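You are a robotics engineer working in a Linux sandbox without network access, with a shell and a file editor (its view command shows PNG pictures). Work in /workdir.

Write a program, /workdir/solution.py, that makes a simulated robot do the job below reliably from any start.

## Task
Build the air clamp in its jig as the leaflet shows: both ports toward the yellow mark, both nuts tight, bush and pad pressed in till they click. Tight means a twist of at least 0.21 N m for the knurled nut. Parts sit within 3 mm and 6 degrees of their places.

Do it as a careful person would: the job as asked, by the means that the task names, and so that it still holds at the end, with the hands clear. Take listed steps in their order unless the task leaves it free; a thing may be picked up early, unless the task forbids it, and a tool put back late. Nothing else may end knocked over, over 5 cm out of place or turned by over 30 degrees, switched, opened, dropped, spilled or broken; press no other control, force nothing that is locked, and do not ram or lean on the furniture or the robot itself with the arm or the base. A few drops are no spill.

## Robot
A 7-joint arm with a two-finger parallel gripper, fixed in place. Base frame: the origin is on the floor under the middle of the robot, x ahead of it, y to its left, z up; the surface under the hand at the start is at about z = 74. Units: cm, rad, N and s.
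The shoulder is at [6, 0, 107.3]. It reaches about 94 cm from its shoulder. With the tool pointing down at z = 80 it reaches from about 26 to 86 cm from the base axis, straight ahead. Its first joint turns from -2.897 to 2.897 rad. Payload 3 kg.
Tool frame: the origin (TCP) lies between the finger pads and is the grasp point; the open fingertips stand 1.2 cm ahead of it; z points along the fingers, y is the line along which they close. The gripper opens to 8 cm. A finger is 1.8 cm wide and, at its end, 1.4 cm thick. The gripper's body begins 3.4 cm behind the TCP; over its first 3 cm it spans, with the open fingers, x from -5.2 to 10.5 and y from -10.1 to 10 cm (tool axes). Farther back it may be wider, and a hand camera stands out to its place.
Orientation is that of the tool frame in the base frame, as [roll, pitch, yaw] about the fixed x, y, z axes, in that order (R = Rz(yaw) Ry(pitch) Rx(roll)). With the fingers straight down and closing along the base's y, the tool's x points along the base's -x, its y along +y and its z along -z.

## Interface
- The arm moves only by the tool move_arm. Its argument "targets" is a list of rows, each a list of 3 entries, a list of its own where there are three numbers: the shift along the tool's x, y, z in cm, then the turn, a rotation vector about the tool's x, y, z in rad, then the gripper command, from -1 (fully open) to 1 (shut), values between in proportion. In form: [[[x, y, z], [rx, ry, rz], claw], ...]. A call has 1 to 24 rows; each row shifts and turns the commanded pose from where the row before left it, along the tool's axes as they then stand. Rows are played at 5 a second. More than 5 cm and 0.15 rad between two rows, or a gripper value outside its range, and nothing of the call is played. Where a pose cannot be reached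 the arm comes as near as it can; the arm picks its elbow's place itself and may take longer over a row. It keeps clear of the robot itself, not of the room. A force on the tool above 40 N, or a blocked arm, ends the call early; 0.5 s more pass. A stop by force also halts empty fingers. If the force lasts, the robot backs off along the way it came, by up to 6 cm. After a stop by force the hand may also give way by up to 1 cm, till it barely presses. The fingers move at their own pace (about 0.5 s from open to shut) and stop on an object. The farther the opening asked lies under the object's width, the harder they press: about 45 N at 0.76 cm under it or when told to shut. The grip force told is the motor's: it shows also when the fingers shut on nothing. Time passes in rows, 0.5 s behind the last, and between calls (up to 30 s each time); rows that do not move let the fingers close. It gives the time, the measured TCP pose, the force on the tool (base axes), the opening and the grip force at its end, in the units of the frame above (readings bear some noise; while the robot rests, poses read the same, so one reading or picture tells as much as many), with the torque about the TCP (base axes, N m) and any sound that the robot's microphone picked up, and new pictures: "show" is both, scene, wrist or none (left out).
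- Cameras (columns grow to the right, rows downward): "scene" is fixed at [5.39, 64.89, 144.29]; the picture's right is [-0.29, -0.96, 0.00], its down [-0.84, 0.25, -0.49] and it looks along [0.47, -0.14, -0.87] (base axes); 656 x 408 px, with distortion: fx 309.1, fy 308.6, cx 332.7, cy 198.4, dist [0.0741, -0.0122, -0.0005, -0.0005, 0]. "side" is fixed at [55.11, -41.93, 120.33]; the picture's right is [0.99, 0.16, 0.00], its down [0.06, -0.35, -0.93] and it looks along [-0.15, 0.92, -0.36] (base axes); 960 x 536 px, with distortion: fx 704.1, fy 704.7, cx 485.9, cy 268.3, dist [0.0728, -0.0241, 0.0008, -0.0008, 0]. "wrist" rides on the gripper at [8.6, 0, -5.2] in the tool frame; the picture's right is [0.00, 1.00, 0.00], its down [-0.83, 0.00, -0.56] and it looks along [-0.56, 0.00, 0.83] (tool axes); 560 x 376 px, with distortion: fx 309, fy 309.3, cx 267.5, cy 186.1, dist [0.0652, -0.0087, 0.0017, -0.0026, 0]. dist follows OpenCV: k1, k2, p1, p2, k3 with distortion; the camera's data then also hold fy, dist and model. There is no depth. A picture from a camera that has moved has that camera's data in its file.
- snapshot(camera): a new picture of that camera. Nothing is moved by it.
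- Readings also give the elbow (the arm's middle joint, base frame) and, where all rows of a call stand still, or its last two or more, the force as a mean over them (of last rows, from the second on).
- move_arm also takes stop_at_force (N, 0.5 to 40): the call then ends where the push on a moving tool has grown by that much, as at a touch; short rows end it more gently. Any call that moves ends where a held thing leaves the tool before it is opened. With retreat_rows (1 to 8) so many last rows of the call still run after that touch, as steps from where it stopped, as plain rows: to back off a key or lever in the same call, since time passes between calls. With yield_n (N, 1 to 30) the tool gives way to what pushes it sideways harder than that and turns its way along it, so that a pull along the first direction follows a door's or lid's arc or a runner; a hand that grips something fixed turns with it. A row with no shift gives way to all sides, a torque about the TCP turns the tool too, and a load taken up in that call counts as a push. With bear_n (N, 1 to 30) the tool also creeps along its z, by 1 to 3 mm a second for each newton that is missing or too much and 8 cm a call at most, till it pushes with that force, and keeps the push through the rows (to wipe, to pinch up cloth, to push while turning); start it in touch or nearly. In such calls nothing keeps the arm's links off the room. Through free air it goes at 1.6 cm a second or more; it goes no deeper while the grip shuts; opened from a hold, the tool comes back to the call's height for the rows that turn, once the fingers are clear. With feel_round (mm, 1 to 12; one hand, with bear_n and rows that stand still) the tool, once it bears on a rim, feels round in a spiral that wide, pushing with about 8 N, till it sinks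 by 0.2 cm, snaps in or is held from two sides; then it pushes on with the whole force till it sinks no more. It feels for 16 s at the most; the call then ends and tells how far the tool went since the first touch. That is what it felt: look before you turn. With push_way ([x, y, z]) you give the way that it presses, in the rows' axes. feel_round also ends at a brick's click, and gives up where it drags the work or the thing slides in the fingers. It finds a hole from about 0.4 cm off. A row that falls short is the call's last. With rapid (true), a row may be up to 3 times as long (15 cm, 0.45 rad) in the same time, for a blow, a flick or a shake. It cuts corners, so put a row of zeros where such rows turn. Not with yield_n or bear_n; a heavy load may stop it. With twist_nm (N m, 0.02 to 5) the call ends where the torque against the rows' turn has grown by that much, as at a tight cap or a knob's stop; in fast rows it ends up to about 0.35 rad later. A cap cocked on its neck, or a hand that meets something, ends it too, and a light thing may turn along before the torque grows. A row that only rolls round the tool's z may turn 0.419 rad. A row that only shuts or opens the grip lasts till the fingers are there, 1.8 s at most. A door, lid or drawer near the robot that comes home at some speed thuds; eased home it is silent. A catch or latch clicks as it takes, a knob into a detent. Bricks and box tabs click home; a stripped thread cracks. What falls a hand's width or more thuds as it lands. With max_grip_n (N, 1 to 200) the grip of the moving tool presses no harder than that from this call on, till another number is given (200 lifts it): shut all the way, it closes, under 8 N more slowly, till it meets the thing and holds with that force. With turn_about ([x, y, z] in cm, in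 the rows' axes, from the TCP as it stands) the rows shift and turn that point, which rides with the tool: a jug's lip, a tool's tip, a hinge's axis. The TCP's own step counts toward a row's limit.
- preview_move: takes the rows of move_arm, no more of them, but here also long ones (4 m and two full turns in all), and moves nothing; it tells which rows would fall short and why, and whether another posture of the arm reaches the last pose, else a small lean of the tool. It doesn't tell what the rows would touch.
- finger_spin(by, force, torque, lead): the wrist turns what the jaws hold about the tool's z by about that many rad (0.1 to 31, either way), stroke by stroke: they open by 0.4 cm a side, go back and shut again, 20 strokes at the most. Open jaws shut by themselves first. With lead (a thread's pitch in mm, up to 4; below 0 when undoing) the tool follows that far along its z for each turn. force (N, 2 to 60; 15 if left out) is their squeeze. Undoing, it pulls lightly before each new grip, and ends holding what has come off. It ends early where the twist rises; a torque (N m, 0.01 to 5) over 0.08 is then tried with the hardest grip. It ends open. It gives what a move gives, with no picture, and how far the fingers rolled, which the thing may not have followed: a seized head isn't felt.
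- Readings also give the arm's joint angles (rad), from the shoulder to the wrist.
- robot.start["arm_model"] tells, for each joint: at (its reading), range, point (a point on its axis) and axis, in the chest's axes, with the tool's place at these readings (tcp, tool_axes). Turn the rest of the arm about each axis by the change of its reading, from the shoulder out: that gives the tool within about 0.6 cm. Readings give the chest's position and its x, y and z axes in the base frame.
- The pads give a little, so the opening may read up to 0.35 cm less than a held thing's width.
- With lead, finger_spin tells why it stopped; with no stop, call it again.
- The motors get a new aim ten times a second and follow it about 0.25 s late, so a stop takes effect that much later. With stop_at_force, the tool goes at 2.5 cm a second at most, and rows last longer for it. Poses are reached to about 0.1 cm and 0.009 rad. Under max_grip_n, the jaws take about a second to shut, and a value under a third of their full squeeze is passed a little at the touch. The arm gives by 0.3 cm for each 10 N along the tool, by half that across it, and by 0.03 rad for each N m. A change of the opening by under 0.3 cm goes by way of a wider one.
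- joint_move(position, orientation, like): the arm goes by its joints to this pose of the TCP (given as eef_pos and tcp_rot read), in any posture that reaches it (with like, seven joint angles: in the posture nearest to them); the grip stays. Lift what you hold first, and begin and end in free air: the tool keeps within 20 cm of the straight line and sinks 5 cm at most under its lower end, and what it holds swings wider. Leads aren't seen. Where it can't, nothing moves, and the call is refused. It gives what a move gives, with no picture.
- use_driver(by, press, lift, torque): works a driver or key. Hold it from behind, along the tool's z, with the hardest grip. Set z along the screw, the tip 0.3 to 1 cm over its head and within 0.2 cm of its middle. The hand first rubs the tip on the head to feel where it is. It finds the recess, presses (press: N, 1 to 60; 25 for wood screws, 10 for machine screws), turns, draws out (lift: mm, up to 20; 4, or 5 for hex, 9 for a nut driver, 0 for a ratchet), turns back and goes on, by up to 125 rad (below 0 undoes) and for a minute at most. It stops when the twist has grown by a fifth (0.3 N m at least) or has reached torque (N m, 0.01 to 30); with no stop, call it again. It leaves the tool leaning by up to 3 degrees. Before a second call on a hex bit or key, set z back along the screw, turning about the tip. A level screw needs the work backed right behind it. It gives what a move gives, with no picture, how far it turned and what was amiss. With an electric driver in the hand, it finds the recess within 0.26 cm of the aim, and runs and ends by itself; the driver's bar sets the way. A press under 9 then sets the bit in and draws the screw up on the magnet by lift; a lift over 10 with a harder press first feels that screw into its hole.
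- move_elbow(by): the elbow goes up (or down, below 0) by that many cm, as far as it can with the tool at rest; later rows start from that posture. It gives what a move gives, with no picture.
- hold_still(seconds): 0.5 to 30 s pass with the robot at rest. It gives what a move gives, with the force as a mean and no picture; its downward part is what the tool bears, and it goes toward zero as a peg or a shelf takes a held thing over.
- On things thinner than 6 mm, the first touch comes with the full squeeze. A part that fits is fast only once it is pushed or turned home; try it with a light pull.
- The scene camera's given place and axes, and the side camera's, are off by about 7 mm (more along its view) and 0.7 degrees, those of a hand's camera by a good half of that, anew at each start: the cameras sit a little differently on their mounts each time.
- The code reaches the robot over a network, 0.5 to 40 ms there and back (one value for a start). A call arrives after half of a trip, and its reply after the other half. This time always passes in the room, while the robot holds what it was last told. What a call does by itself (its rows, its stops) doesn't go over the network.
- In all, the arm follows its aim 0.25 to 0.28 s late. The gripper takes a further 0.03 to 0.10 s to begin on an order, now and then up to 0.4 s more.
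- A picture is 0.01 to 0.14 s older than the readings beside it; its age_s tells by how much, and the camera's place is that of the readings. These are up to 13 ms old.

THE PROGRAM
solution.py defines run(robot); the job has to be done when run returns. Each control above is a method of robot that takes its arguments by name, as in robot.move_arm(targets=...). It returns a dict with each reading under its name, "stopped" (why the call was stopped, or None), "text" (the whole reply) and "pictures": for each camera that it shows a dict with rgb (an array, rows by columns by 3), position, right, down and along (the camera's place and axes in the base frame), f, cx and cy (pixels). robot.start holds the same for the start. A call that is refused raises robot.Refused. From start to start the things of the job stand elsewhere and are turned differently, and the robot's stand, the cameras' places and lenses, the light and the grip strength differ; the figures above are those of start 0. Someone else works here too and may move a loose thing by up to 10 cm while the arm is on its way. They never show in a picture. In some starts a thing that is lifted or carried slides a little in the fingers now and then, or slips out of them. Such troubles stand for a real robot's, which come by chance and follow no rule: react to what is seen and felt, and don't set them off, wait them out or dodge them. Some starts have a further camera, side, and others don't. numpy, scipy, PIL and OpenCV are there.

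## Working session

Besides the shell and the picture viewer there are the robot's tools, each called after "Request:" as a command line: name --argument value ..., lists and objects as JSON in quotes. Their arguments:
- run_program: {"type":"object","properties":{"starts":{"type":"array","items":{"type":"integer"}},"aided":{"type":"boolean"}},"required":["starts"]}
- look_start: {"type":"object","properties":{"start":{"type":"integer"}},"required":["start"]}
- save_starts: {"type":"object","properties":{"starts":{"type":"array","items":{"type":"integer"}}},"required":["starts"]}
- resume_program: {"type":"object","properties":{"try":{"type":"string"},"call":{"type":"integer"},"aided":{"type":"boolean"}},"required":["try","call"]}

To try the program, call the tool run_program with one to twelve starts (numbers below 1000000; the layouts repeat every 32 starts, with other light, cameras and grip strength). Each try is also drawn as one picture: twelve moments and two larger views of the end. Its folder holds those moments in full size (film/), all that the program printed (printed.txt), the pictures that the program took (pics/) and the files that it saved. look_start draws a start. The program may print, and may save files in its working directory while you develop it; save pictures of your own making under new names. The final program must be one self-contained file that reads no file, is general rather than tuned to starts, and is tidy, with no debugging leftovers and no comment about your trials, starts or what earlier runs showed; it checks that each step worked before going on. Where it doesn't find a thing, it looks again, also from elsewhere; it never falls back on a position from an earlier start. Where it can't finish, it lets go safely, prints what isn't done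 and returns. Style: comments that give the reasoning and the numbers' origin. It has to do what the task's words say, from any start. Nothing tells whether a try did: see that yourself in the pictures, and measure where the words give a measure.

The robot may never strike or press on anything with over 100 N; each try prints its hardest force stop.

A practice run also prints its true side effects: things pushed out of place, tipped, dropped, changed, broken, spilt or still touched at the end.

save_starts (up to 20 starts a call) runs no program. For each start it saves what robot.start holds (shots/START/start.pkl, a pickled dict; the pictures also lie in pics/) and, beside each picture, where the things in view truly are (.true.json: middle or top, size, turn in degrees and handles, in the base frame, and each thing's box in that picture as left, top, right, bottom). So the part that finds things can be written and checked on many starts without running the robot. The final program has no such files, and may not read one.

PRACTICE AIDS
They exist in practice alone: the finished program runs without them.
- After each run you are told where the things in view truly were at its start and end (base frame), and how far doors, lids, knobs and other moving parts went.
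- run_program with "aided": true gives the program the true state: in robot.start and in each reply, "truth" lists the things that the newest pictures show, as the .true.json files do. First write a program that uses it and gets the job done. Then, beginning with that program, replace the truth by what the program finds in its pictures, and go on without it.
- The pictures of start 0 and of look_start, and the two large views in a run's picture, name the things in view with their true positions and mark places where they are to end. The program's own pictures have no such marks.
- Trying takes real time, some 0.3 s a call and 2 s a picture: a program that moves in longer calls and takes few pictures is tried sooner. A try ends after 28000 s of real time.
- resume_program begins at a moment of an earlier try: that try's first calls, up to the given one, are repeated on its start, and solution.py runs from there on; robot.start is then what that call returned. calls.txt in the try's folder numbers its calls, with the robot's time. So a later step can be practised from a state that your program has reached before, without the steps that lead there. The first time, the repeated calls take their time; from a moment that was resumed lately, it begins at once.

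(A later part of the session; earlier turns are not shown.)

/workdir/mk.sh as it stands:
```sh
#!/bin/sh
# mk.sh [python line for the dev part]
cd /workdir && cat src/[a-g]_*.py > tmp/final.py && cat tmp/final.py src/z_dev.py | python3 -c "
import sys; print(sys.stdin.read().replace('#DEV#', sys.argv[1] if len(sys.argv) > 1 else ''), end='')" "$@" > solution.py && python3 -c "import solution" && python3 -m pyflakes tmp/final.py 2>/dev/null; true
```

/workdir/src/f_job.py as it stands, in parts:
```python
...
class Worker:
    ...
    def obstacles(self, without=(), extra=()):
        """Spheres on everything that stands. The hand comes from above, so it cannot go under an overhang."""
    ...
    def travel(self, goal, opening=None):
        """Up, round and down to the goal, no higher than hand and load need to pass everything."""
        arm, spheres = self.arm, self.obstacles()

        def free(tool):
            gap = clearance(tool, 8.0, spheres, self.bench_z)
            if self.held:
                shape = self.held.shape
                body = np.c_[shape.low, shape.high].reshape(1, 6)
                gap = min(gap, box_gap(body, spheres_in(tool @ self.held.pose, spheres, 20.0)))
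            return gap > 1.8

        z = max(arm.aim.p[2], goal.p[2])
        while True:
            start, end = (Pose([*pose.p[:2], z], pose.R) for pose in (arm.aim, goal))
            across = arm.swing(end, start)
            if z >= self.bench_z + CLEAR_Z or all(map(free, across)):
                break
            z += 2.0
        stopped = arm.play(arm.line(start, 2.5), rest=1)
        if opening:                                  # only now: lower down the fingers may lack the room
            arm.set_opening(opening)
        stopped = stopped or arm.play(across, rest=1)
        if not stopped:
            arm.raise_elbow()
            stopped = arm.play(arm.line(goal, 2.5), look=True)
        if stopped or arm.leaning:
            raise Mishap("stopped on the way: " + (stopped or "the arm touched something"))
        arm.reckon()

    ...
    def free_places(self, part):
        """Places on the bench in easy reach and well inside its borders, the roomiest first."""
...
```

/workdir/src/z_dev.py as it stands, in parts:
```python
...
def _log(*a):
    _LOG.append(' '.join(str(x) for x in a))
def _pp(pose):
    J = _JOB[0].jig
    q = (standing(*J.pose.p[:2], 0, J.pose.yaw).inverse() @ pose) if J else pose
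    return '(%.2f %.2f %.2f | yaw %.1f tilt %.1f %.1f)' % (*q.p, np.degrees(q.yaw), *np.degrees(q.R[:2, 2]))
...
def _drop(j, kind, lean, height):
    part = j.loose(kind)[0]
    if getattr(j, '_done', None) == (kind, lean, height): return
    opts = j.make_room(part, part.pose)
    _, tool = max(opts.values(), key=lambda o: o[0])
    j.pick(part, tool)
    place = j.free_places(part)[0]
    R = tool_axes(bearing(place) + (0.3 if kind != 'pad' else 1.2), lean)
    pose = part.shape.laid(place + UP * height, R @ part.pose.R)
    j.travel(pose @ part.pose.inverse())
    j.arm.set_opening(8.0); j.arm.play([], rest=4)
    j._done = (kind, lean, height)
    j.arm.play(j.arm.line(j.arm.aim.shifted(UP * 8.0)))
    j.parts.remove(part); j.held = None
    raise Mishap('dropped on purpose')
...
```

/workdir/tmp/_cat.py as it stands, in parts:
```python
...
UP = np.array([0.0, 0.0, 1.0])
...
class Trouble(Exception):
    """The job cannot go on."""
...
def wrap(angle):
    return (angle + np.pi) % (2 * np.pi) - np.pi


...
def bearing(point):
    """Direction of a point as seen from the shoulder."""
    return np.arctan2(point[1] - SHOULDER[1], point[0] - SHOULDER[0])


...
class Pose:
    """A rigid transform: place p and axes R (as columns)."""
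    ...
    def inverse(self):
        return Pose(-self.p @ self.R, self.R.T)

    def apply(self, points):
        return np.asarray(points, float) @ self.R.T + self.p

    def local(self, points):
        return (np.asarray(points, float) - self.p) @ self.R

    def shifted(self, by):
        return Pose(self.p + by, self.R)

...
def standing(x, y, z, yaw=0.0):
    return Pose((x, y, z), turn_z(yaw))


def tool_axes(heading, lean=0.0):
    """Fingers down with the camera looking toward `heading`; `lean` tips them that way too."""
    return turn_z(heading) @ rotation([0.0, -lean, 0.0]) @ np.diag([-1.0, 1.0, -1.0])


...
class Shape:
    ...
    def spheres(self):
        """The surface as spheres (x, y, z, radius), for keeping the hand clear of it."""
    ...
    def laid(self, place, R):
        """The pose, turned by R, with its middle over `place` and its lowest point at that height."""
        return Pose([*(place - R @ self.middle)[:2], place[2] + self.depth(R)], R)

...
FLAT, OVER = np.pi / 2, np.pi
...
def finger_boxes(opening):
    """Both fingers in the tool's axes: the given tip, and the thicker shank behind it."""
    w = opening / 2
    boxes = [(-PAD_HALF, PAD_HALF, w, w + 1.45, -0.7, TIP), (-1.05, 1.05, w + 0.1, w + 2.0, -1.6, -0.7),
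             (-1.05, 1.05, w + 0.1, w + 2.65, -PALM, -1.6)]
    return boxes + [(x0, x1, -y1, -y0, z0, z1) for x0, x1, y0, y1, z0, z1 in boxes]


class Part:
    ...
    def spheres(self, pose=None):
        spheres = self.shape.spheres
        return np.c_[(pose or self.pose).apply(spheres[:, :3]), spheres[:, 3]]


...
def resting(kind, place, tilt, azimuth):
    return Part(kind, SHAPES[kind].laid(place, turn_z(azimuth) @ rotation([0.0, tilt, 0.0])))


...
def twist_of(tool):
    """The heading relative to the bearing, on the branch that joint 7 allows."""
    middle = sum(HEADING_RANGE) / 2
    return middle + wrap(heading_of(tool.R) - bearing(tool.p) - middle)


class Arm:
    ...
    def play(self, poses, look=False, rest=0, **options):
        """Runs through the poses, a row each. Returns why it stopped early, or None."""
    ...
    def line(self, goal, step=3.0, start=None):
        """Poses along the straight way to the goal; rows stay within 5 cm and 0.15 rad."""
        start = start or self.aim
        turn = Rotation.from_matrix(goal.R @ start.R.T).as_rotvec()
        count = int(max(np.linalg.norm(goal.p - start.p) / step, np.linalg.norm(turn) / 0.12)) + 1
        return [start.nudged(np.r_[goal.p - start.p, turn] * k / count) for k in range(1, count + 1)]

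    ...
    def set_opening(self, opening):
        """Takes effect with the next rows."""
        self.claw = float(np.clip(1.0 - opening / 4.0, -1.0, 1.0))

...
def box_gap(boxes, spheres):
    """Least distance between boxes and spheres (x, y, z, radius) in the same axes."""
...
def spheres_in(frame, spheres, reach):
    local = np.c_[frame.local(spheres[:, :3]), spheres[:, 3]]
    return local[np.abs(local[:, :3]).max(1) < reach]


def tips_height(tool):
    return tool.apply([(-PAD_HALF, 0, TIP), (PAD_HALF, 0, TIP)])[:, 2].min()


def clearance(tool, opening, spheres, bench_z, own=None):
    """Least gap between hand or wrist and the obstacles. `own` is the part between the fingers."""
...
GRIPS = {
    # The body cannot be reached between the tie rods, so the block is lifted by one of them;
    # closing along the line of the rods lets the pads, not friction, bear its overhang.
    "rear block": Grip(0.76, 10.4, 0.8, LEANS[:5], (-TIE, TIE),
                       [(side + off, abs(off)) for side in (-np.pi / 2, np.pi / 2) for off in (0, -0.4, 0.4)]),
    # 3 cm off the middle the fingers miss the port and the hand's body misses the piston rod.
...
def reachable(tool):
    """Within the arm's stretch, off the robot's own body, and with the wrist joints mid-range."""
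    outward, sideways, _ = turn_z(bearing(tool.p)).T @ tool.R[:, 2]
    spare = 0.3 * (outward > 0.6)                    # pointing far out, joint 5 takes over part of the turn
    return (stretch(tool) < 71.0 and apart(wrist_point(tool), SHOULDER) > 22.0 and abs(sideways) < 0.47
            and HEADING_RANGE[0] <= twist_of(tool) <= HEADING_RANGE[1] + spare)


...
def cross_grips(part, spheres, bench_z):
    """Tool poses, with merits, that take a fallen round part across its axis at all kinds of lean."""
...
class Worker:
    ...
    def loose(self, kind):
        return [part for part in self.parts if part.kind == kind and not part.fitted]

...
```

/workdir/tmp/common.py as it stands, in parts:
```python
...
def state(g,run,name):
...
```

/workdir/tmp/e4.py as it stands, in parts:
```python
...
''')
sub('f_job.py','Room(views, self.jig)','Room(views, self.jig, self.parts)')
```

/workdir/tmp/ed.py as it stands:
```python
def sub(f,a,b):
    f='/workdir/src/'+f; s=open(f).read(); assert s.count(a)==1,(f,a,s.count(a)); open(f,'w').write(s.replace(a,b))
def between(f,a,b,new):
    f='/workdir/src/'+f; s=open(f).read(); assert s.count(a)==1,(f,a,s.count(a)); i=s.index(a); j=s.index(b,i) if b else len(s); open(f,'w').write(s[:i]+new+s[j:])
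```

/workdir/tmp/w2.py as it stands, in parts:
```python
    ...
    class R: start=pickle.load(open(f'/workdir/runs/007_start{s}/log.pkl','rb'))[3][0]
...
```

```bash
cd /workdir; ./mk.sh "DROPS=[('nut',0,12),('bush',0,12),('pad',-0.85,3),('spacer',-0.85,3)]"
```

```text
(no output)
```

Request:
run_program --starts '[49,50,51]'

```text
start 49: the program ran to its end; ended at 286 s after 123 calls; force stops 0; side effects: none; picture: runs/017_start49/film.png
truly, at the start (base frame, cm): rear end block middle [35.7, 56.5, 80.6], turned 62.0 degrees; buffer ring middle [48.1, 18.6, 74.4], turned -132.0 degrees; cylinder barrel middle [26.5, 60.1, 78.0], turned -134.0 degrees; piston rod middle [16.0, 57.4, 80.3], turned 178.0 degrees; stroke spacer middle [54.6, 32.8, 75.0], turned 45.0 degrees; buffer ring middle [33.0, 67.0, 74.4], turned 22.0 degrees; front end block middle [57.9, 26.1, 75.3], turned -131.0 degrees; flat washer middle [52.8, 47.5, 76.0], turned -64.0 degrees; flat washer middle [54.8, 43.6, 76.0], turned -64.0 degrees; rod bush middle [33.5, 34.0, 75.1], turned 114.0 degrees; pressure pad middle [26.3, 45.0, 75.0], turned 10.0 degrees; knurled nut middle [28.8, 26.9, 74.9], turned 47.0 degrees; knurled nut middle [53.7, 13.0, 74.9], turned -155.0 degrees; washer holder middle [53.8, 45.6, 75.2], turned -64.0 degrees
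truly, at the end (base frame, cm): rear end block middle [35.7, 56.5, 80.6], turned 62.0 degrees; buffer ring middle [48.1, 18.6, 74.4], turned -132.0 degrees; cylinder barrel middle [26.5, 60.6, 78.0], turned -134.0 degrees; piston rod middle [16.0, 57.4, 80.3], turned 178.0 degrees; stroke spacer middle [53.6, 12.1, 75.0], turned -23.0 degrees; buffer ring middle [33.0, 67.0, 74.4], turned 22.0 degrees; front end block middle [57.9, 26.1, 75.3], turned -131.0 degrees; flat washer middle [52.8, 47.5, 76.0], turned -64.0 degrees; flat washer middle [54.8, 43.6, 76.0], turned -64.0 degrees; rod bush middle [26.7, 36.4, 75.1], turned 90.0 degrees; pressure pad middle [24.8, 45.7, 75.0], turned 45.0 degrees; knurled nut middle [28.8, 26.9, 74.9], turned 47.0 degrees; knurled nut middle [39.4, 25.3, 74.9], turned -161.0 degrees
drop nut 0 12: dropped on purpose.
drop bush 0 12: dropped on purpose.
drop pad -0.85 3: dropped on purpose.
drop spacer -0.85 3: dropped on purpose.

start 50: the program ran to its end; ended at 377 s after 164 calls; force stops 1, the hardest at 40 N; side effects: none; picture: runs/017_start50/film.png
truly, at the start (base frame, cm): rear end block middle [39.7, 54.6, 80.6], turned -101.0 degrees; buffer ring middle [40.1, 16.7, 74.4], turned 138.0 degrees; cylinder barrel middle [54.6, 12.2, 78.0], turned 35.0 degrees; piston rod middle [36.5, 41.3, 80.3], turned 172.0 degrees; stroke spacer middle [34.5, 31.3, 75.0], turned -25.0 degrees; buffer ring middle [74.0, 8.6, 74.4], turned -72.0 degrees; front end block middle [70.0, 19.9, 75.3], turned 69.0 degrees; flat washer middle [60.8, 42.2, 76.0], turned -37.0 degrees; flat washer middle [64.3, 39.6, 76.0], turned -37.0 degrees; rod bush middle [41.3, 28.7, 75.1], turned 119.0 degrees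; pressure pad middle [44.7, 19.2, 75.0], turned -112.0 degrees; knurled nut middle [57.9, 47.9, 74.9], turned -126.0 degrees; knurled nut middle [82.5, 14.7, 74.9], turned 138.0 degrees
truly, at the end (base frame, cm): rear end block middle [39.7, 54.6, 80.6], turned -101.0 degrees; buffer ring middle [40.1, 16.7, 74.4], turned 138.0 degrees; cylinder barrel middle [54.6, 12.2, 78.0], turned 35.0 degrees; piston rod middle [36.5, 41.3, 80.3], turned 172.0 degrees; stroke spacer middle [34.0, 26.6, 75.0], turned -113.0 degrees; buffer ring middle [74.0, 8.6, 74.4], turned -72.0 degrees; front end block middle [70.0, 19.9, 75.3], turned 69.0 degrees; flat washer middle [60.8, 42.2, 76.0], turned -37.0 degrees; flat washer middle [64.3, 39.6, 76.0], turned -37.0 degrees; rod bush middle [23.3, 42.7, 75.1], turned 114.0 degrees; pressure pad middle [47.4, 18.2, 75.0], turned -27.0 degrees; knurled nut middle [63.9, 3.7, 74.9], turned 168.0 degrees; knurled nut middle [82.5, 14.7, 74.9], turned 138.0 degrees; washer holder middle [62.6, 40.9, 75.2], turned -37.0 degrees
drop nut 0 12: dropped on purpose.
drop bush 0 12: dropped on purpose.
drop pad -0.85 3: dropped on purpose.
drop spacer -0.85 3: stopped on the way: stopped in row 5: the force on the tool passed its limit at 40 N (the readings are from after the stop); the commanded pose is now the measured one.
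drop spacer -0.85 3: dropped on purpose.

start 51: the program ran to its end; ended at 731 s after 327 calls; force stops 7, the hardest at 74 N; side effects: none; picture: runs/017_start51/film.png
truly, at the start (base frame, cm): rear end block middle [41.2, 57.7, 80.6], turned 145.0 degrees; buffer ring middle [26.4, 53.9, 74.4], turned -49.0 degrees; cylinder barrel middle [49.1, 73.6, 78.0], turned -68.0 degrees; piston rod middle [32.3, 40.1, 80.3], turned 61.0 degrees; stroke spacer middle [75.7, 40.0, 75.0], turned 99.0 degrees; buffer ring middle [60.0, 62.6, 74.4], turned -145.0 degrees; front end block middle [82.1, 26.8, 75.3], turned -164.0 degrees; flat washer middle [63.5, 55.7, 76.0], turned -79.0 degrees; flat washer middle [64.3, 51.4, 76.0], turned -79.0 degrees; rod bush middle [33.1, 50.2, 75.1], turned -116.0 degrees; pressure pad middle [52.5, 24.6, 75.0], turned 154.0 degrees; knurled nut middle [65.0, 29.8, 74.9], turned 92.0 degrees; knurled nut middle [74.6, 12.8, 74.9], turned -76.0 degrees
truly, at the end (base frame, cm): rear end block middle [41.2, 60.9, 80.6], turned 138.0 degrees; buffer ring middle [26.4, 53.9, 74.4], turned -49.0 degrees; cylinder barrel middle [49.1, 73.6, 78.0], turned -68.0 degrees; piston rod middle [32.3, 40.1, 80.3], turned 61.0 degrees; stroke spacer middle [34.7, 50.2, 75.0], turned 148.0 degrees; buffer ring middle [60.0, 62.6, 74.4], turned -145.0 degrees; front end block middle [82.1, 26.8, 75.3], turned -164.0 degrees; flat washer middle [63.5, 55.7, 76.0], turned -79.0 degrees; flat washer middle [64.3, 51.4, 76.0], turned -79.0 degrees; rod bush middle [43.3, 33.3, 75.1], turned -115.0 degrees; pressure pad middle [54.0, 22.6, 75.0], turned 174.0 degrees; knurled nut middle [65.0, 29.8, 74.9],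 turned 92.0 degrees; knurled nut middle [66.0, 15.3, 74.9], turned -106.0 degrees; washer holder middle [63.9, 53.5, 75.2], turned -79.0 degrees
drop nut 0 12: dropped on purpose.
drop bush 0 12: dropped on purpose.
drop pad -0.85 3: dropped on purpose.
drop spacer -0.85 3: stopped on the way: stopped in row 5: the force on the tool passed its limit at 49 N (the readings are from after the stop); the commanded pose is now the measured one.
drop spacer -0.85 3: stopped on the way: stopped in row 6: the force on the tool passed its limit at 74 N (the readings are from after the stop); the commanded pose is now the measured one.
drop spacer -0.85 3: stopped on the way: stopped in row 6: the force on the tool passed its limit at 40 N (the readings are from after the stop); the commanded pose is now the measured one.
drop spacer -0.85 3: stopped on the way: stopped in row 7: the force on the tool passed its limit at 50 N (the readings are from after the stop); the commanded pose is now the measured one.
drop spacer -0.85 3: stopped on the way: stopped in row 6: the force on the tool passed its limit at 40 N (the readings are from after the stop); the commanded pose is now the measured one.
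drop spacer -0.85 3: stopped on the way: stopped in row 8: the force on the tool passed its limit at 50 N (the readings are from after the stop); the commanded pose is now the measured one.
drop spacer -0.85 3: stopped on the way: stopped in row 7: the force on the tool passed its limit at 50 N (the readings are from after the stop); the commanded pose is now the measured one.
Stopped: it went wrong too often. Not done: drop spacer -0.85 3.
```

```bash
cd /workdir; for r in 49 50 51; do echo == $r; grep -n "^> attempt\|^!!\|^< examine\|^> stand_up\|^> search\|leant\|thud\|elbow" runs/017_start$r/log.txt | cut -c1-150 | head -60; done
```

```text
== 49
18:> attempt drop nut 0 12 @14
36:   #24 t71 move_arm 4  -> 9.44 -14.29 88.09  F[-0. -1.  0.]  op 7.95 heard: thud aim[-0.04  0.02  0.03]
41:> search 
58:< examine ('nut', '(9.41 -14.32 74.01 | yaw 44.9 tilt 0.0 0.0)', 'tilt 0.00 az 0.00') v21
60:> attempt drop bush 0 12 @40
66:   elbow [-0.39, 3.66, 139.29] -> [1.58, 1.65, 139.61] [0.433, -0.326, 0.447, 2.477, 0.162, 0.965, -1.004]
67:   #43 t111 move_elbow 0 {'by': 20.0} -> -0.92 -12.30 103.86  F[-0. -0.  0.] h2.56 Mz0.01 op 3.84 out of reach, approached as far as the arm can: r
80:   #51 t128 move_arm 4  -> -7.31 -15.40 88.83  F[0. 1. 0.]  op 8.01 heard: thud aim[0.   0.03 0.01]
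85:> search 
95:   elbow [-7.31, 1.83, 137.21] -> [1.77, -3.6, 139.73] [0.974, -0.41, 0.168, 2.573, 0.082, 0.979, 1.026]
96:   #60 t144 move_elbow 0 {'by': 20.0} -> -10.49 -18.10 104.05  F[-0. -0. -1.] h0.84 Mz-0.03 op 8.01 out of reach, approached as far as the arm can:
104:< examine ('bush', '(-7.37 -15.37 74.01 | yaw 45.3 tilt 0.0 0.0)', 'tilt 0.00 az 0.00') v30
106:> attempt drop pad -0.85 3 @68
129:> search 
146:< examine ('pad', '(-15.33 -10.15 74.01 | yaw 44.6 tilt 0.0 0.0)', 'tilt 0.00 az 0.00') v39
148:> attempt drop spacer -0.85 3 @94
171:> search 
188:< examine ('spacer', '(28.82 -13.52 74.01 | yaw 45.0 tilt 0.0 0.0)', 'tilt 0.00 az 0.00') v48
== 50
20:> attempt drop nut 0 12 @16
38:   #26 t82 move_arm 4  -> 27.02 -12.23 88.33  F[-0. -0. -0.]  op 8.01 heard: thud aim[-0.03 -0.03 -0.  ]
43:> search 
60:< examine ('nut', '(27.02 -12.24 74.00 | yaw 44.9 tilt 0.0 0.0)', 'tilt 0.00 az 0.00') v23
62:> attempt drop bush 0 12 @42
81:   #53 t140 move_arm 4  -> -29.21 -13.32 88.84  F[-1.  0. -1.]  op 7.99 heard: thud aim[ 0.   -0.02 -0.02]
86:> search 
103:< examine ('bush', '(-29.24 -13.30 74.00 | yaw 45.0 tilt 0.0 0.0)', 'tilt 0.00 az 0.00') v32
105:> attempt drop pad -0.85 3 @69
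112:   elbow [-0.24, 10.86, 137.57] -> [1.12, 6.54, 138.75] [-0.223, -0.393, 0.66, 2.484, 0.286, 0.995, 0.073]
113:   #73 t185 move_elbow 0 {'by': 20.0} -> 2.34 -14.81 103.94  F[-1. -0.  0.] h0.95 Mz-0.03 op 3.79 out of reach, approached as far as the arm can: 
126:   elbow [28.6, 7.75, 129.32] -> [24.77, 12.21, 130.64] [0.494, 0.518, 0.218, 2.133, -0.815, 1.25, -0.374]
127:   #81 t203 move_elbow 0 {'by': 20.0} -> 2.74 -11.66 81.38  F[ 0.  0. -0.] h2.45 Mz-0.03 op 2.51 out of reach, approached as far as the arm can: r
134:> search 
151:< examine ('pad', '(5.13 -13.62 74.00 | yaw 44.7 tilt 0.0 0.0)', 'tilt 0.00 az 0.00') v41
153:> attempt drop spacer -0.85 3 @99
159:   elbow [-3.52, 5.68, 138.02] -> [1.41, 1.14, 139.39] [0.471, -0.354, 0.351, 2.515, 0.141, 0.965, -1.033]
160:   #102 t248 move_elbow 0 {'by': 20.0} -> -13.26 -13.40 103.81  F[-0.  0. -0.] h2.54 Mz0.04 op 3.59 out of reach, approached as far as the arm can
199:< examine ('spacer', '(-11.37 -13.74 74.00 | yaw -70.6 tilt 0.0 0.0)', 'tilt 0.00 az 0.00') v48
200:> search 
213:   elbow [-1.12, 3.13, 139.06] -> [0.86, 1.58, 139.61] [0.382, -0.375, 0.394, 2.522, 0.171, 0.976, -0.993]
214:   #135 t318 move_elbow 0 {'by': 20.0} -> -11.50 -13.69 104.01  F[-0. -0.  0.] h2.43 Mz0.02 op 3.63 out of reach, approached as far as the arm can
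233:> search 
243:   elbow [-6.92, 0.37, 137.71] -> [-5.79, -0.94, 137.89] [0.38, -0.581, 0.454, 2.667, 0.279, 1.026, 0.857]
244:   #153 t355 move_elbow 0 {'by': 20.0} -> -13.57 -19.07 104.00  F[ 1. -0. -0.] h0.55 Mz-0.03 op 7.98 out of reach, approached as far as the arm ca
252:< examine ('spacer', '(-10.33 -17.10 74.00 | yaw 45.0 tilt 0.0 0.0)', 'tilt 0.00 az 0.00') v60
== 51
20:> attempt drop nut 0 12 @16
38:   #26 t80 move_arm 4  -> 25.36 -12.50 88.16  F[0. 1. 0.]  op 7.95 heard: thud aim[ 0.   -0.    0.03]
43:> search 
60:< examine ('nut', '(25.35 -12.47 73.99 | yaw 44.9 tilt 0.0 0.0)', 'tilt 0.00 az 0.00') v23
62:> attempt drop bush 0 12 @42
81:   #53 t138 move_arm 4  -> -3.45 -15.86 88.91  F[-0. -1. -0.]  op 7.99 heard: thud aim[-0.02  0.01 -0.07]
86:> search 
102:   elbow [23.51, 4.16, 134.66] -> [22.24, 5.48, 135.08] [0.04, 0.33, 0.66, 2.251, -0.335, 0.654, -2.587]
103:   #68 t168 move_elbow 0 {'by': 20.0} -> -2.09 -12.04 88.57  F[-0. -0.  1.] h-1.97 Mz0.00 op 7.99 out of reach, approached as far as the arm can: 
105:< examine ('bush', '(-3.43 -15.87 73.99 | yaw 44.8 tilt 0.0 0.0)', 'tilt 0.00 az 0.00') v32
107:> attempt drop pad -0.85 3 @70
131:> search 
147:   elbow [25.46, 0.73, 133.79] -> [24.78, 2.12, 133.95] [-0.103, 0.386, 0.525, 2.147, -0.307, 0.679, -2.613]
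148:   #96 t230 move_elbow 0 {'by': 20.0} -> 14.03 -12.66 88.33  F[-0. -0. -0.] h-2.26 Mz0.00 op 7.97 out of reach, approached as far as the arm can: 
150:< examine ('pad', '(11.62 -15.84 73.99 | yaw 44.6 tilt 0.0 0.0)', 'tilt 0.00 az 0.00') v41
152:> attempt drop spacer -0.85 3 @98
196:   elbow [24.58, 13.0, 130.59] -> [18.75, 16.9, 131.94] [0.841, 0.456, 0.201, 1.967, -0.127, 0.733, -2.731]
197:   #125 t294 move_elbow 0 {'by': 20.0} -> -21.35 -6.05 88.35  F[-0.  0. -0.] h-1.65 Mz0.02 op 8.01 out of reach, approached as far as the arm can:
199:< examine ('spacer', '(-21.37 -9.84 73.99 | yaw -75.8 tilt 0.0 0.0)', 'tilt 0.00 az 0.00') v48
200:> search 
251:< examine ('spacer', '(-21.63 -9.83 73.99 | yaw 44.9 tilt 0.0 0.0)', 'tilt 0.00 az 0.00') v58
252:> search 
302:   elbow [26.99, 11.94, 129.31] -> [20.74, 15.62, 131.76] [0.672, 0.483, 0.379, 1.957, -0.255, 0.749, -2.651]
303:   #190 t436 move_elbow 0 {'by': 20.0} -> -21.38 -5.90 88.30  F[ 0. -0. -0.] h-1.65 Mz-0.04 op 8.01 out of reach, approached as far as the arm can
305:< examine ('spacer', '(-21.47 -9.77 73.99 | yaw 100.4 tilt 0.0 0.0)', 'tilt 0.00 az 0.00') v68
306:> search 
356:   elbow [25.29, 13.32, 130.43] -> [20.85, 15.82, 131.86] [0.691, 0.482, 0.36, 1.955, -0.241, 0.749, -2.662]
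357:   #223 t508 move_elbow 0 {'by': 20.0} -> -21.44 -5.88 88.30  F[ 1. -0.  0.] h-1.64 Mz-0.05 op 7.99 out of reach, approached as far as the arm can
359:< examine ('spacer', '(-21.55 -9.85 73.99 | yaw 44.9 tilt 0.0 0.0)', 'tilt 0.00 az 0.00') v78
360:> search 
410:   elbow [25.16, 13.12, 130.06] -> [19.46, 16.52, 131.72] [0.777, 0.469, 0.267, 1.955, -0.168, 0.744, -2.712]
411:   #256 t580 move_elbow 0 {'by': 20.0} -> -21.35 -5.88 88.25  F[ 0.  0. -0.] h-1.64 Mz0.00 op 7.97 out of reach, approached as far as the arm can:
413:< examine ('spacer', '(-21.43 -9.85 73.99 | yaw -128.4 tilt 0.0 0.0)', 'tilt 0.00 az 0.00') v88
414:> search 
466:   elbow [24.2, 13.42, 130.78] -> [23.08, 14.5, 131.02] [0.503, 0.524, 0.559, 1.951, -0.387, 0.778, -2.569]
467:   #291 t654 move_elbow 0 {'by': 20.0} -> -21.24 -6.03 88.31  F[ 0.  0. -1.] h-1.65 Mz-0.02 op 7.97 out of reach, approached as far as the arm can
469:< examine ('spacer', '(-21.34 -9.83 73.99 | yaw 45.0 tilt 0.0 0.0)', 'tilt 0.00 az 0.00') v98
470:> search 
496:!! attempt it went wrong too often
521:   elbow [27.1, 11.73, 129.21] -> [20.83, 15.87, 131.81] [0.679, 0.48, 0.368, 1.96, -0.243, 0.749, -2.662]
522:   #324 t726 move_elbow 0 {'by': 20.0} -> -21.31 -6.00 88.31  F[-0.  1. -0.] h-1.65 Mz-0.04 op 7.98 out of reach, approached as far as the arm can
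524:< examine ('spacer', '(-21.48 -9.99 73.99 | yaw 44.9 tilt 0.0 0.0)', 'tilt 0.00 az 0.00') v108
```

```bash
cd /workdir; sed -n 152,200p runs/017_start51/log.txt | cut -c1-220; grep -m1 move_elbow runs/017_start51/log.txt
```

```text
> attempt drop spacer -0.85 3 @98
> make_room spacer 
< make_room  
> pick spacer 
   #99 t235 move_arm 2  -> 13.98 -12.59 104.02  F[-0.  0.  0.]  op 7.97  aim[ 0.02 -0.07 -0.03]
   #100 t239 move_arm 18  -> 14.65 11.94 104.26  F[ 0. -1. -1.]  op 3.63  aim[ 0.13 -0.16 -0.27]
   #101 t242 move_arm 12 {'show': 'wrist'} -> 14.79 11.74 83.15  F[-0. -0.  0.]  op 3.63  aim[-0.01  0.04  0.06]
      fit v42/1 spacer (14.80 11.81 73.99 | yaw 46.7 tilt 0.0 0.0) d[ 0.03 -0.    0.  ] sup 0.89/1.00 
   #102 t247 move_arm 20 {'stop_at_force': 6.0, 'show': 'wrist'} -> 14.76 11.87 76.41  F[-0.  0. -0.]  op 3.63  aim[ 0.04 -0.07 -0.2 ]
      fit v43/2 spacer (14.80 11.80 73.99 | yaw 46.7 tilt 0.0 0.0) d[-0. -0.  0.] sup 0.76/1.00 
   #103 t248 move_arm 3  -> 14.75 11.81 76.30  F[-0.  1.  1.]  op 3.63  aim[ 0.08 -0.06 -0.22]
   #104 t249 move_arm 3  -> 14.74 11.80 76.29  F[1. 0. 0.]  op 3.63  aim[ 0.12 -0.06 -0.27]
   #105 t250 move_arm 3  -> 14.74 11.80 76.29  F[-0. -0. -1.]  op 2.26  aim[ 0.12 -0.06 -0.27]
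   #106 t252 move_arm 7 {'show': 'wrist'} -> 14.81 11.85 79.27  F[-0.  0.  1.]  op 2.26  aim[ 0.06 -0.11 -0.25]
      fit v44/1 spacer (14.75 11.89 76.93 | yaw 46.7 tilt 0.8 -0.6) d[-0.09  0.07  0.06] sup 0.83/0.76 hand [0.29 0.02 2.32]
      fit v44/1 spacer (14.81 11.79 76.97 | yaw 46.7 tilt 0.2 -0.1) d[ 0.02  0.08 -0.  ] sup 0.80/0.77 hand [0.4  0.03 2.26]
< pick held (14.81 11.79 76.97 | yaw 46.7 tilt 0.2 -0.1) 
   #107 t254 move_arm 7  -> 14.84 11.94 93.37  F[ 1. -0.  0.]  op 2.26  aim[ 0.03 -0.2  -0.18]
   #108 t258 move_arm 16  -> -21.85 -8.87 93.37  F[ 0.  0. -0.]  op 2.26  aim[-0.19  0.07 -0.18]
   #109 t260 move_arm 9 {'show': 'wrist'} -> -22.07 -8.29 86.57  F[2. 1. 2.]  op 2.26 stops so far: 1, the hardest at 49 N | stopped in row 5: the force on the tool passed its limit at 49 N (the readings are from after t
> recover 
> empty_hand 
   #110 t261 move_arm 3  -> -22.00 -8.39 86.63  F[-0.  0. -0.]  op 2.26 stops so far: 1, the hardest at 49 N aim[-0.06  0.11 -0.06]
> set_down 
   #111 t262 move_arm 3  -> -21.99 -8.29 90.68  F[-1.  0.  0.]  op 2.26 stops so far: 1, the hardest at 49 N aim[-0.08  0.01 -0.11]
   #112 t265 move_arm 11  -> -21.39 -9.90 90.63  F[ 0. -0.  0.]  op 2.26 stops so far: 1, the hardest at 49 N aim[-0.06  0.19 -0.06]
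   #113 t267 move_arm 8 {'show': 'wrist'} -> -21.30 -9.93 78.37  F[ 0. -1. -0.]  op 2.26 stops so far: 1, the hardest at 49 N aim[-0.14  0.21 -0.07]
      fit v45/1 spacer (-21.33 -9.93 76.08 | yaw 24.9 tilt 0.0 1.0) d[-0.05 -0.01  0.01] sup 0.81/0.76 hand [0.35 0.02 2.27]
      fit v45/1 spacer (-21.33 -9.91 76.07 | yaw 24.9 tilt 0.2 -0.2) d[-0.07 -0.01  0.01] sup 0.86/0.76 hand [0.33 0.02 2.27]
> lower 73.61 4.00 
   #114 t270 move_arm 15 {'stop_at_force': 4.0} -> -21.37 -9.86 76.30  F[-0.  0.  0.]  op 2.26 stops so far: 1, the hardest at 49 N | stopped in row 13: the force on the tool changed by as much as was asked; the commande
< lower held (-21.40 -9.84 74.00 | yaw 24.9 tilt 0.2 -0.2) True
> let_go 0.50 
   #115 t271 move_arm 2  -> -21.37 -9.85 76.29  F[ 1. -0.  1.]  op 3.36 stops so far: 1, the hardest at 49 N aim[ 0.02 -0.01  0.01]
   #116 t275 move_arm 17 {'stop_at_force': 10.0, 'show': 'wrist'} -> -21.33 -9.80 81.18  F[ 0.  0. -0.]  op 3.36 stops so far: 1, the hardest at 49 N aim[-0.01 -0.06  0.12]
> examine spacer 
   #117 t276 move_arm 4  -> -21.40 -9.77 88.37  F[0. 0. 0.]  op 3.36 stops so far: 1, the hardest at 49 N aim[ 0.06 -0.09 -0.09]
   #118 t279 move_arm 11  -> -23.89 -12.78 88.24  F[-0. -0.  1.]  op 8.01 stops so far: 1, the hardest at 49 N aim[ 0.03 -0.11  0.04]
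   #119 t280 move_arm 4 {'show': 'wrist'} -> -23.89 -12.78 88.23  F[-0.  1.  0.]  op 8.01 stops so far: 1, the hardest at 49 N aim[ 0.03 -0.11  0.05]
   #120 t281 move_arm 2  -> -24.01 -12.88 88.22  F[-0. -0.  0.]  op 8.01 stops so far: 1, the hardest at 49 N aim[0.12 0.07 0.06]
   #121 t286 move_arm 19  -> -17.63 -11.17 88.27  F[0. 0. 0.]  op 8.01 stops so far: 1, the hardest at 49 N aim[-0.09 -0.04  0.01]
   #122 t287 move_arm 4 {'show': 'wrist'} -> -17.63 -11.17 88.27  F[ 0.  1. -0.]  op 8.01 stops so far: 1, the hardest at 49 N aim[-0.09 -0.04  0.01]
   #123 t288 move_arm 2  -> -17.64 -11.16 88.27  F[-0.  0. -0.]  op 8.01 stops so far: 1, the hardest at 49 N aim[-0.02 -0.02  0.01]
   #124 t292 move_arm 19  -> -21.37 -6.05 88.32  F[ 0.  0. -0.]  op 8.01 stops so far: 1, the hardest at 49 N aim[ 0.06  0.11 -0.04]
   elbow [24.58, 13.0, 130.59] -> [18.75, 16.9, 131.94] [0.841, 0.456, 0.201, 1.967, -0.127, 0.733, -2.731]
   #125 t294 move_elbow 0 {'by': 20.0} -> -21.35 -6.05 88.35  F[-0.  0. -0.] h-1.65 Mz0.02 op 8.01 out of reach, approached as far as the arm can: row 1 | stops so far: 1, the hardest at 49 N aim[ 0.05  0.11 -0.07]
   #126 t295 move_arm 4 {'show': 'wrist'} -> -21.36 -6.05 88.32  F[-0.  0. -0.]  op 8.01 stops so far: 1, the hardest at 49 N aim[ 0.06  0.11 -0.04]
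< examine ('spacer', '(-21.37 -9.84 73.99 | yaw -75.8 tilt 0.0 0.0)', 'tilt 0.00 az 0.00') v48
> search 
   #68 t168 move_elbow 0 {'by': 20.0} -> -2.09 -12.04 88.57  F[-0. -0.  1.] h-1.97 Mz0.00 op 7.99 out of reach, approached as far as the arm can: row 1 aim[ 0.06 -0.09  0.04]
```

```bash
cd /workdir/tmp; cat > e5.py <<'E'
from ed import *
between('z_dev.py','    place = j.free_places(part)[0]','    j.arm.set_opening(8.0); j.arm.play([], rest=4)','''    spheres = j.obstacles()
    for up, place, tw in product((0, 1.5, 3, 4.5, 6), j.free_places(part)[3:30], (0.3, 0.0, -0.4, 0.7, 2.9)):
        pose = part.shape.laid(place + UP * (height + up), tool_axes(bearing(place) + tw, lean) @ part.pose.R)
        t = pose @ part.pose.inverse()
        if reachable(t) and clearance(t, 8.0, spheres, j.bench_z) > 1.0: break
    else: raise Trouble('no drop pose')
    _log('   drop at', _pp(pose), 'tilt %.2f up %.1f' % (pose.tilt, up))
    j.travel(t)
''')
sub('f_job.py','stopped = arm.play(arm.line(goal, 2.5), look=True)','stopped = arm.play(arm.line(goal, 1.6), look=True)')
E
python3 e5.py; cd ..; ./mk.sh "DROPS=[('nut',-1.3,3),('bush',-1.3,3),('pad',-1.3,3),('spacer',-1.3,3)]"
```

```text
(no output)
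```

Request:
run_program --starts '[52,53]'

```text
start 52: the program ran to its end; ended at 555 s after 230 calls; force stops 0; side effects: none; picture: runs/018_start52/film.png
truly, at the start (base frame, cm): rear end block middle [44.1, 59.7, 80.6], turned -36.0 degrees; buffer ring middle [52.4, 27.7, 74.4], turned -162.0 degrees; cylinder barrel middle [23.7, 63.1, 78.0], turned 12.0 degrees; piston rod middle [26.7, 51.0, 80.3], turned 35.0 degrees; stroke spacer middle [65.4, 33.9, 75.0], turned 123.0 degrees; buffer ring middle [52.4, 20.3, 74.4], turned -139.0 degrees; front end block middle [77.0, 29.2, 75.3], turned -55.0 degrees; flat washer middle [61.9, 47.1, 76.0], turned -49.0 degrees; flat washer middle [64.8, 43.8, 76.0], turned -49.0 degrees; rod bush middle [35.8, 49.0, 75.1], turned -141.0 degrees; pressure pad middle [67.6, 17.0, 75.0], turned 93.0 degrees; knurled nut middle [39.1, 33.1, 74.9], turned -158.0 degrees; knurled nut middle [60.5, 36.9, 74.9], turned 114.0 degrees
truly, at the end (base frame, cm): rear end block middle [44.1, 59.7, 80.6], turned -36.0 degrees; buffer ring middle [52.4, 27.7, 74.4], turned -162.0 degrees; cylinder barrel middle [23.7, 63.1, 78.0], turned 12.0 degrees; piston rod middle [26.7, 51.0, 80.3], turned 35.0 degrees; stroke spacer middle [43.1, 28.3, 75.0], turned -122.0 degrees; buffer ring middle [52.4, 20.3, 74.4], turned -139.0 degrees; front end block middle [77.0, 29.2, 75.3], turned -55.0 degrees; flat washer middle [61.9, 47.1, 76.0], turned -49.0 degrees; flat washer middle [64.8, 43.8, 76.0], turned -49.0 degrees; rod bush middle [64.5, 24.5, 75.1], turned -69.0 degrees; pressure pad middle [62.0, 13.9, 75.0], turned 53.0 degrees; knurled nut middle [35.0, 35.0, 74.9], turned -103.0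 degrees; knurled nut middle [60.5, 36.9, 74.9], turned 114.0 degrees; washer holder middle [63.3, 45.5, 75.2], turned -49.0 degrees
drop nut -1.3 3: dropped on purpose.
drop bush -1.3 3: dropped on purpose.
drop pad -1.3 3: dropped on purpose.
drop spacer -1.3 3: dropped on purpose.

start 53: the program ran to its end; ended at 247 s after 93 calls; force stops 0; side effects: none; picture: runs/018_start53/film.png
truly, at the start (base frame, cm): rear end block middle [42.0, 48.2, 80.6], turned -22.0 degrees; buffer ring middle [29.0, 55.1, 74.4], turned 165.0 degrees; cylinder barrel middle [62.5, 26.1, 78.0], turned 48.0 degrees; piston rod middle [53.8, 56.5, 80.3], turned 74.0 degrees; stroke spacer middle [54.1, 21.0, 75.0], turned 167.0 degrees; buffer ring middle [34.6, 41.8, 74.4], turned -55.0 degrees; front end block middle [82.5, 25.4, 75.3], turned 163.0 degrees; flat washer middle [77.0, 45.8, 76.0], turned -41.0 degrees; flat washer middle [80.4, 42.9, 76.0], turned -41.0 degrees; rod bush middle [55.4, 35.7, 75.1], turned -114.0 degrees; pressure pad middle [73.0, 41.8, 75.0], turned 14.0 degrees; knurled nut middle [58.7, 31.1, 74.9], turned -133.0 degrees; knurled nut middle [71.2, 20.5, 74.9], turned 65.0 degrees
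truly, at the end (base frame, cm): rear end block middle [42.0, 48.2, 80.6], turned -22.0 degrees; buffer ring middle [29.0, 55.1, 74.4], turned 165.0 degrees; cylinder barrel middle [62.5, 26.1, 78.0], turned 48.0 degrees; piston rod middle [53.8, 56.5, 80.3], turned 74.0 degrees; stroke spacer middle [54.1, 21.0, 75.0], turned 167.0 degrees; buffer ring middle [34.6, 41.8, 74.4], turned -55.0 degrees; front end block middle [82.5, 25.4, 75.3], turned 163.0 degrees; flat washer middle [77.0, 45.8, 76.0], turned -41.0 degrees; flat washer middle [80.4, 42.9, 76.0], turned -41.0 degrees; rod bush middle [61.7, 33.9, 75.1], turned 165.0 degrees; pressure pad middle [73.0, 41.8, 75.0], turned 14.0 degrees; knurled nut middle [46.4, 36.0, 74.9], turned -93.0 degrees; knurled nut middle [71.2, 20.5, 74.9], turned 65.0 degrees; washer holder middle [78.7, 44.3, 75.2], turned -41.0 degrees; leaflet middle [88.9, 60.6, 87.3], turned -43.0 degrees
drop nut -1.3 3: dropped on purpose.
drop bush -1.3 3: dropped on purpose.
Stopped: there is no way to put the bush down. Not done: drop bush -1.3 3, drop pad -1.3 3, drop spacer -1.3 3.
```

```bash
cd /workdir; cat > tmp/dr.sh <<'E'
#!/bin/sh
grep -n "^> attempt\|^!!\|^< examine\|^> stand_up\|^> search\|leant\|drop at\|^< lower\|^< pick\|Traceback\|find \[" /workdir/runs/$1*/log.txt | cut -c1-${W:-150}
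E
chmod +x tmp/dr.sh; for r in 52 53; do echo == $r; tmp/dr.sh 018_start$r; done
```

```text
== 52
18:> attempt drop nut -1.3 3 @14
32:< pick held (-1.37 -13.89 76.98 | yaw 44.9 tilt -0.0 -0.0) 
33:   drop at (-9.42 -14.62 78.18 | yaw 173.5 tilt -3.7 -55.1) tilt 1.30 up 0.0
43:> search 
49:      find [] -> []
50:      find ['nut'] -> [('nut', '(-10.84 -18.36 73.99 | yaw 44.8 tilt 0.0 0.0)')]
61:< examine ('nut', '(-10.84 -18.35 75.79 | yaw -135.0 tilt 0.0 0.0)', 'tilt 3.14 az 0.00') v21
63:> stand_up nut 
76:< pick held (-10.75 -18.34 78.81 | yaw -135.0 tilt 0.1 0.1) 
87:< lower held (-5.96 -14.02 75.79 | yaw -174.4 tilt 5.5 -56.0) True
101:< examine ('nut', '(-6.09 -13.17 74.46 | yaw -93.4 tilt -2.2 -36.8)', 'tilt 0.70 az -2.41') v28
102:> stand_up nut 
114:< pick held (-6.03 -13.37 77.45 | yaw -93.7 tilt -2.3 -36.9) 
126:< lower held (-5.76 -15.01 74.39 | yaw 96.0 tilt -3.6 0.4) True
142:< examine ('nut', '(-5.59 -15.49 73.99 | yaw 44.9 tilt 0.0 0.0)', 'tilt 0.00 az 0.00') v35
143:> attempt drop bush -1.3 3 @89
159:< pick held (-14.91 -4.98 77.04 | yaw 44.2 tilt 0.0 -0.0) 
160:   drop at (22.43 -2.33 79.38 | yaw 135.2 tilt -32.4 -44.7) tilt 1.30 up 1.5
171:> search 
177:      find [] -> []
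178:      find ['bush'] -> [('bush', '(22.72 -2.11 73.99 | yaw 45.0 tilt 0.0 0.0)')]
189:< examine ('bush', '(22.71 -2.10 73.99 | yaw 45.2 tilt 0.0 0.0)', 'tilt 0.00 az 0.00') v44
191:> attempt drop pad -1.3 3 @118
205:< pick held (30.19 -5.16 76.94 | yaw 44.8 tilt 0.5 -2.3) 
206:   drop at (30.84 -16.24 78.23 | yaw 137.3 tilt -41.2 -35.9) tilt 1.26 up 0.0
215:> search 
221:      find [] -> []
222:      find ['pad'] -> [('pad', '(25.98 -19.89 73.99 | yaw 45.0 tilt 0.0 0.0)')]
233:< examine ('pad', '(25.17 -20.68 75.29 | yaw 43.7 tilt 41.4 39.6)', 'tilt 1.57 az -0.02') v53
235:> stand_up pad 
248:< pick held (25.06 -20.67 78.32 | yaw -146.7 tilt 44.1 36.6) 
260:< lower held (28.47 -10.80 74.14 | yaw -92.6 tilt -0.4 -11.0) True
274:< examine ('pad', '(28.51 -11.36 73.99 | yaw 44.7 tilt 0.0 0.0)', 'tilt 0.00 az 0.00') v60
275:> attempt drop spacer -1.3 3 @169
290:< pick held (16.72 5.28 76.95 | yaw 46.1 tilt 0.1 -0.1) 
291:   drop at (-16.68 -16.40 79.65 | yaw 179.9 tilt 5.2 -55.0) tilt 1.30 up 1.5
300:> search 
306:      find [] -> []
307:      find ['spacer'] -> []
318:< examine ('spacer', '(-16.10 -22.44 75.19 | yaw -83.9 tilt 6.1 -57.0)', 'tilt 1.57 az -2.25') v69
320:> stand_up spacer 
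340:< pick held (-16.20 -22.32 78.16 | yaw 46.9 tilt 5.4 -57.0) 
351:< lower held (4.93 -14.70 74.39 | yaw -99.3 tilt -2.8 -9.1) True
367:< examine ('spacer', '(4.90 -14.46 73.99 | yaw 44.8 tilt 0.0 0.0)', 'tilt 0.00 az 0.00') v76
== 53
18:> attempt drop nut -1.3 3 @14
32:< pick held (3.96 -11.48 77.02 | yaw 45.4 tilt -0.0 0.0) 
33:   drop at (-4.62 -16.35 78.00 | yaw 159.1 tilt -18.7 -48.9) tilt 1.15 up 0.0
42:> search 
48:      find [] -> []
49:      find ['nut'] -> []
60:< examine ('nut', '(-4.49 -16.79 75.50 | yaw 152.0 tilt -50.6 26.9)', 'tilt 1.57 az 1.87') v21
62:> stand_up nut 
74:< pick held (-4.96 -16.84 78.66 | yaw 156.6 tilt -50.9 26.3) 
83:< lower held (-9.31 -17.56 75.03 | yaw 87.8 tilt 1.6 40.7) True
97:< examine ('nut', '(-8.21 -16.75 74.02 | yaw 45.0 tilt 0.0 0.0)', 'tilt 0.00 az 0.00') v28
98:> attempt drop bush -1.3 3 @62
112:< pick held (-1.69 -10.66 76.99 | yaw 46.4 tilt 0.1 0.0) 
113:   drop at (1.40 -8.95 79.42 | yaw 157.5 tilt -23.6 -50.0) tilt 1.30 up 1.5
124:> search 
130:      find [] -> []
131:      find ['bush'] -> [('bush', '(4.07 -7.50 74.02 | yaw 45.1 tilt 0.0 0.0)')]
142:< examine ('bush', '(4.11 -7.38 76.32 | yaw -135.0 tilt 0.0 0.0)', 'tilt 3.14 az -0.00') v37
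144:> stand_up bush 
145:!! stand_up there is no way to put the bush down
146:!! recover there is no way to put the bush down
147:!! attempt there is no way to put the bush down
```

```bash
cd /workdir/tmp; cat > x3.py <<'E'
from w2 import *
j=state(g,'018_start53','drop bush -1.3 3')
b=j.loose('bush')[0]; j.parts.remove(b)
J=standing(*j.jig.pose.p[:2],0,j.jig.pose.yaw)
b=resting('bush',np.r_[J.apply((4.11,-7.38,0))[:2],j.bench_z],OVER,0.); j.parts.append(b)
sp=j.obstacles([b])
hs=[(m,t) for m,t in cross_grips(b,sp,j.bench_z)]
for m,t in hs: print(round(m,2),round(twist_of(t),2),round(np.arccos(-t.R[2,2]),2), (t.inverse()@b.pose).p)
E
python3 x3.py
```

```text
(no output)
```

```bash
cd /workdir/tmp; cat >> x3.py <<'E'
part=b; grip=GRIPS['bush']
for heading in np.arange(12)*np.pi/6:
  row=[]
  for lean in (-0.88, -0.6, -0.3, 0.0, 0.25, 0.46):
            R = tool_axes(heading, lean)
            tool = Pose(part.pose.apply(UP * grip.waist) - 0.55 * R[:, 2], R)
            tool = tool.shifted(UP * max(part.floor + 0.1 - tips_height(tool), 0.0))
            row.append('%d %5.2f %5.2f'%(reachable(tool),clearance(tool, grip.width + 2 * grip.play, sp, j.bench_z, part.spheres()),box_gap(finger_boxes(grip.width + 2 * grip.play),spheres_in(tool,sp[sp[:,2]>tips_height(tool)],10))))
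  print(round(np.degrees(wrap(heading-j.jig.pose.yaw))),' | '.join(row))
for p in j.parts: print(p.kind,J.local(p.pose.p))
E
python3 x3.py
```

```text
45 0 -0.70 -0.35 | 1 -0.96 -0.41 | 1 -0.99 -0.60 | 1 -0.81 -0.60 | 1 -0.79 -0.60 | 1 -0.76 -0.60
75 0 -0.93 -0.20 | 1 -0.12 -0.12 | 1 -0.09 -0.09 | 1 -0.81 -0.05 | 1 -1.00 -0.07 | 1 -1.09 -0.18
105 0 -0.42 -0.14 | 1 -0.04 -0.04 | 1  0.00  0.00 | 1  0.05  0.05 | 1 -0.41  0.03 | 1 -1.17 -0.09
135 0 -1.18 -0.33 | 0 -0.33 -0.33 | 1 -0.36 -0.36 | 1 -1.07 -0.34 | 1 -1.27 -0.37 | 1 -1.13 -0.36
165 0 -0.51 -0.51 | 0 -0.52 -0.52 | 1 -0.66 -0.66 | 1 -0.68 -0.68 | 1 -0.68 -0.68 | 1 -1.08 -0.58
-165 0 -0.50 -0.50 | 0 -0.51 -0.51 | 1 -0.55 -0.55 | 1 -0.52 -0.52 | 1 -1.00 -0.52 | 1 -1.17 -0.45
-135 1 -0.60 -0.60 | 1 -0.60 -0.60 | 1 -0.76 -0.60 | 1 -0.81 -0.60 | 1 -0.99 -0.60 | 1 -0.97 -0.48
-105 1 -1.01  0.14 | 1 -1.21 -0.05 | 1 -0.99 -0.08 | 1 -0.81 -0.05 | 1 -0.21 -0.09 | 1 -0.28 -0.10
-75 0 -1.49  0.21 | 0 -1.44  0.00 | 0 -0.53  0.01 | 0  0.05  0.05 | 0  0.01  0.01 | 0 -0.32 -0.02
-45 0 -1.57 -0.38 | 0 -1.46 -0.35 | 0 -1.19 -0.37 | 0 -0.34 -0.34 | 0 -0.34 -0.34 | 0 -0.33 -0.33
-15 0 -1.48 -0.53 | 0 -1.46 -0.54 | 0 -0.67 -0.67 | 0 -0.68 -0.68 | 0 -0.68 -0.68 | 0 -0.57 -0.57
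15 0 -1.47 -0.44 | 0 -1.48 -0.43 | 1 -1.00 -0.54 | 1 -0.52 -0.52 | 1 -0.55 -0.55 | 1 -0.53 -0.53
jig [ 0.    0.   74.02]
ring [-20.68 -20.98  74.02]
ring [-34.01 -15.54  74.02]
rear block [-20.2  -10.4   74.02]
holder [ 8.78 12.   74.02]
piston [-17.41   2.98  74.02]
pad [ 6.48  6.17 74.02]
nut [ 20.33 -10.15  74.02]
barrel [ 10.21 -12.3   74.02]
front block [25.21  0.54 74.02]
spacer [  7.94 -21.88  74.02]
washer [10.98 12.17 75.82]
washer [ 6.59 11.83 75.82]
nut [ -8.21 -16.75  74.02]
bush [ 4.11 -7.38 76.32]
```

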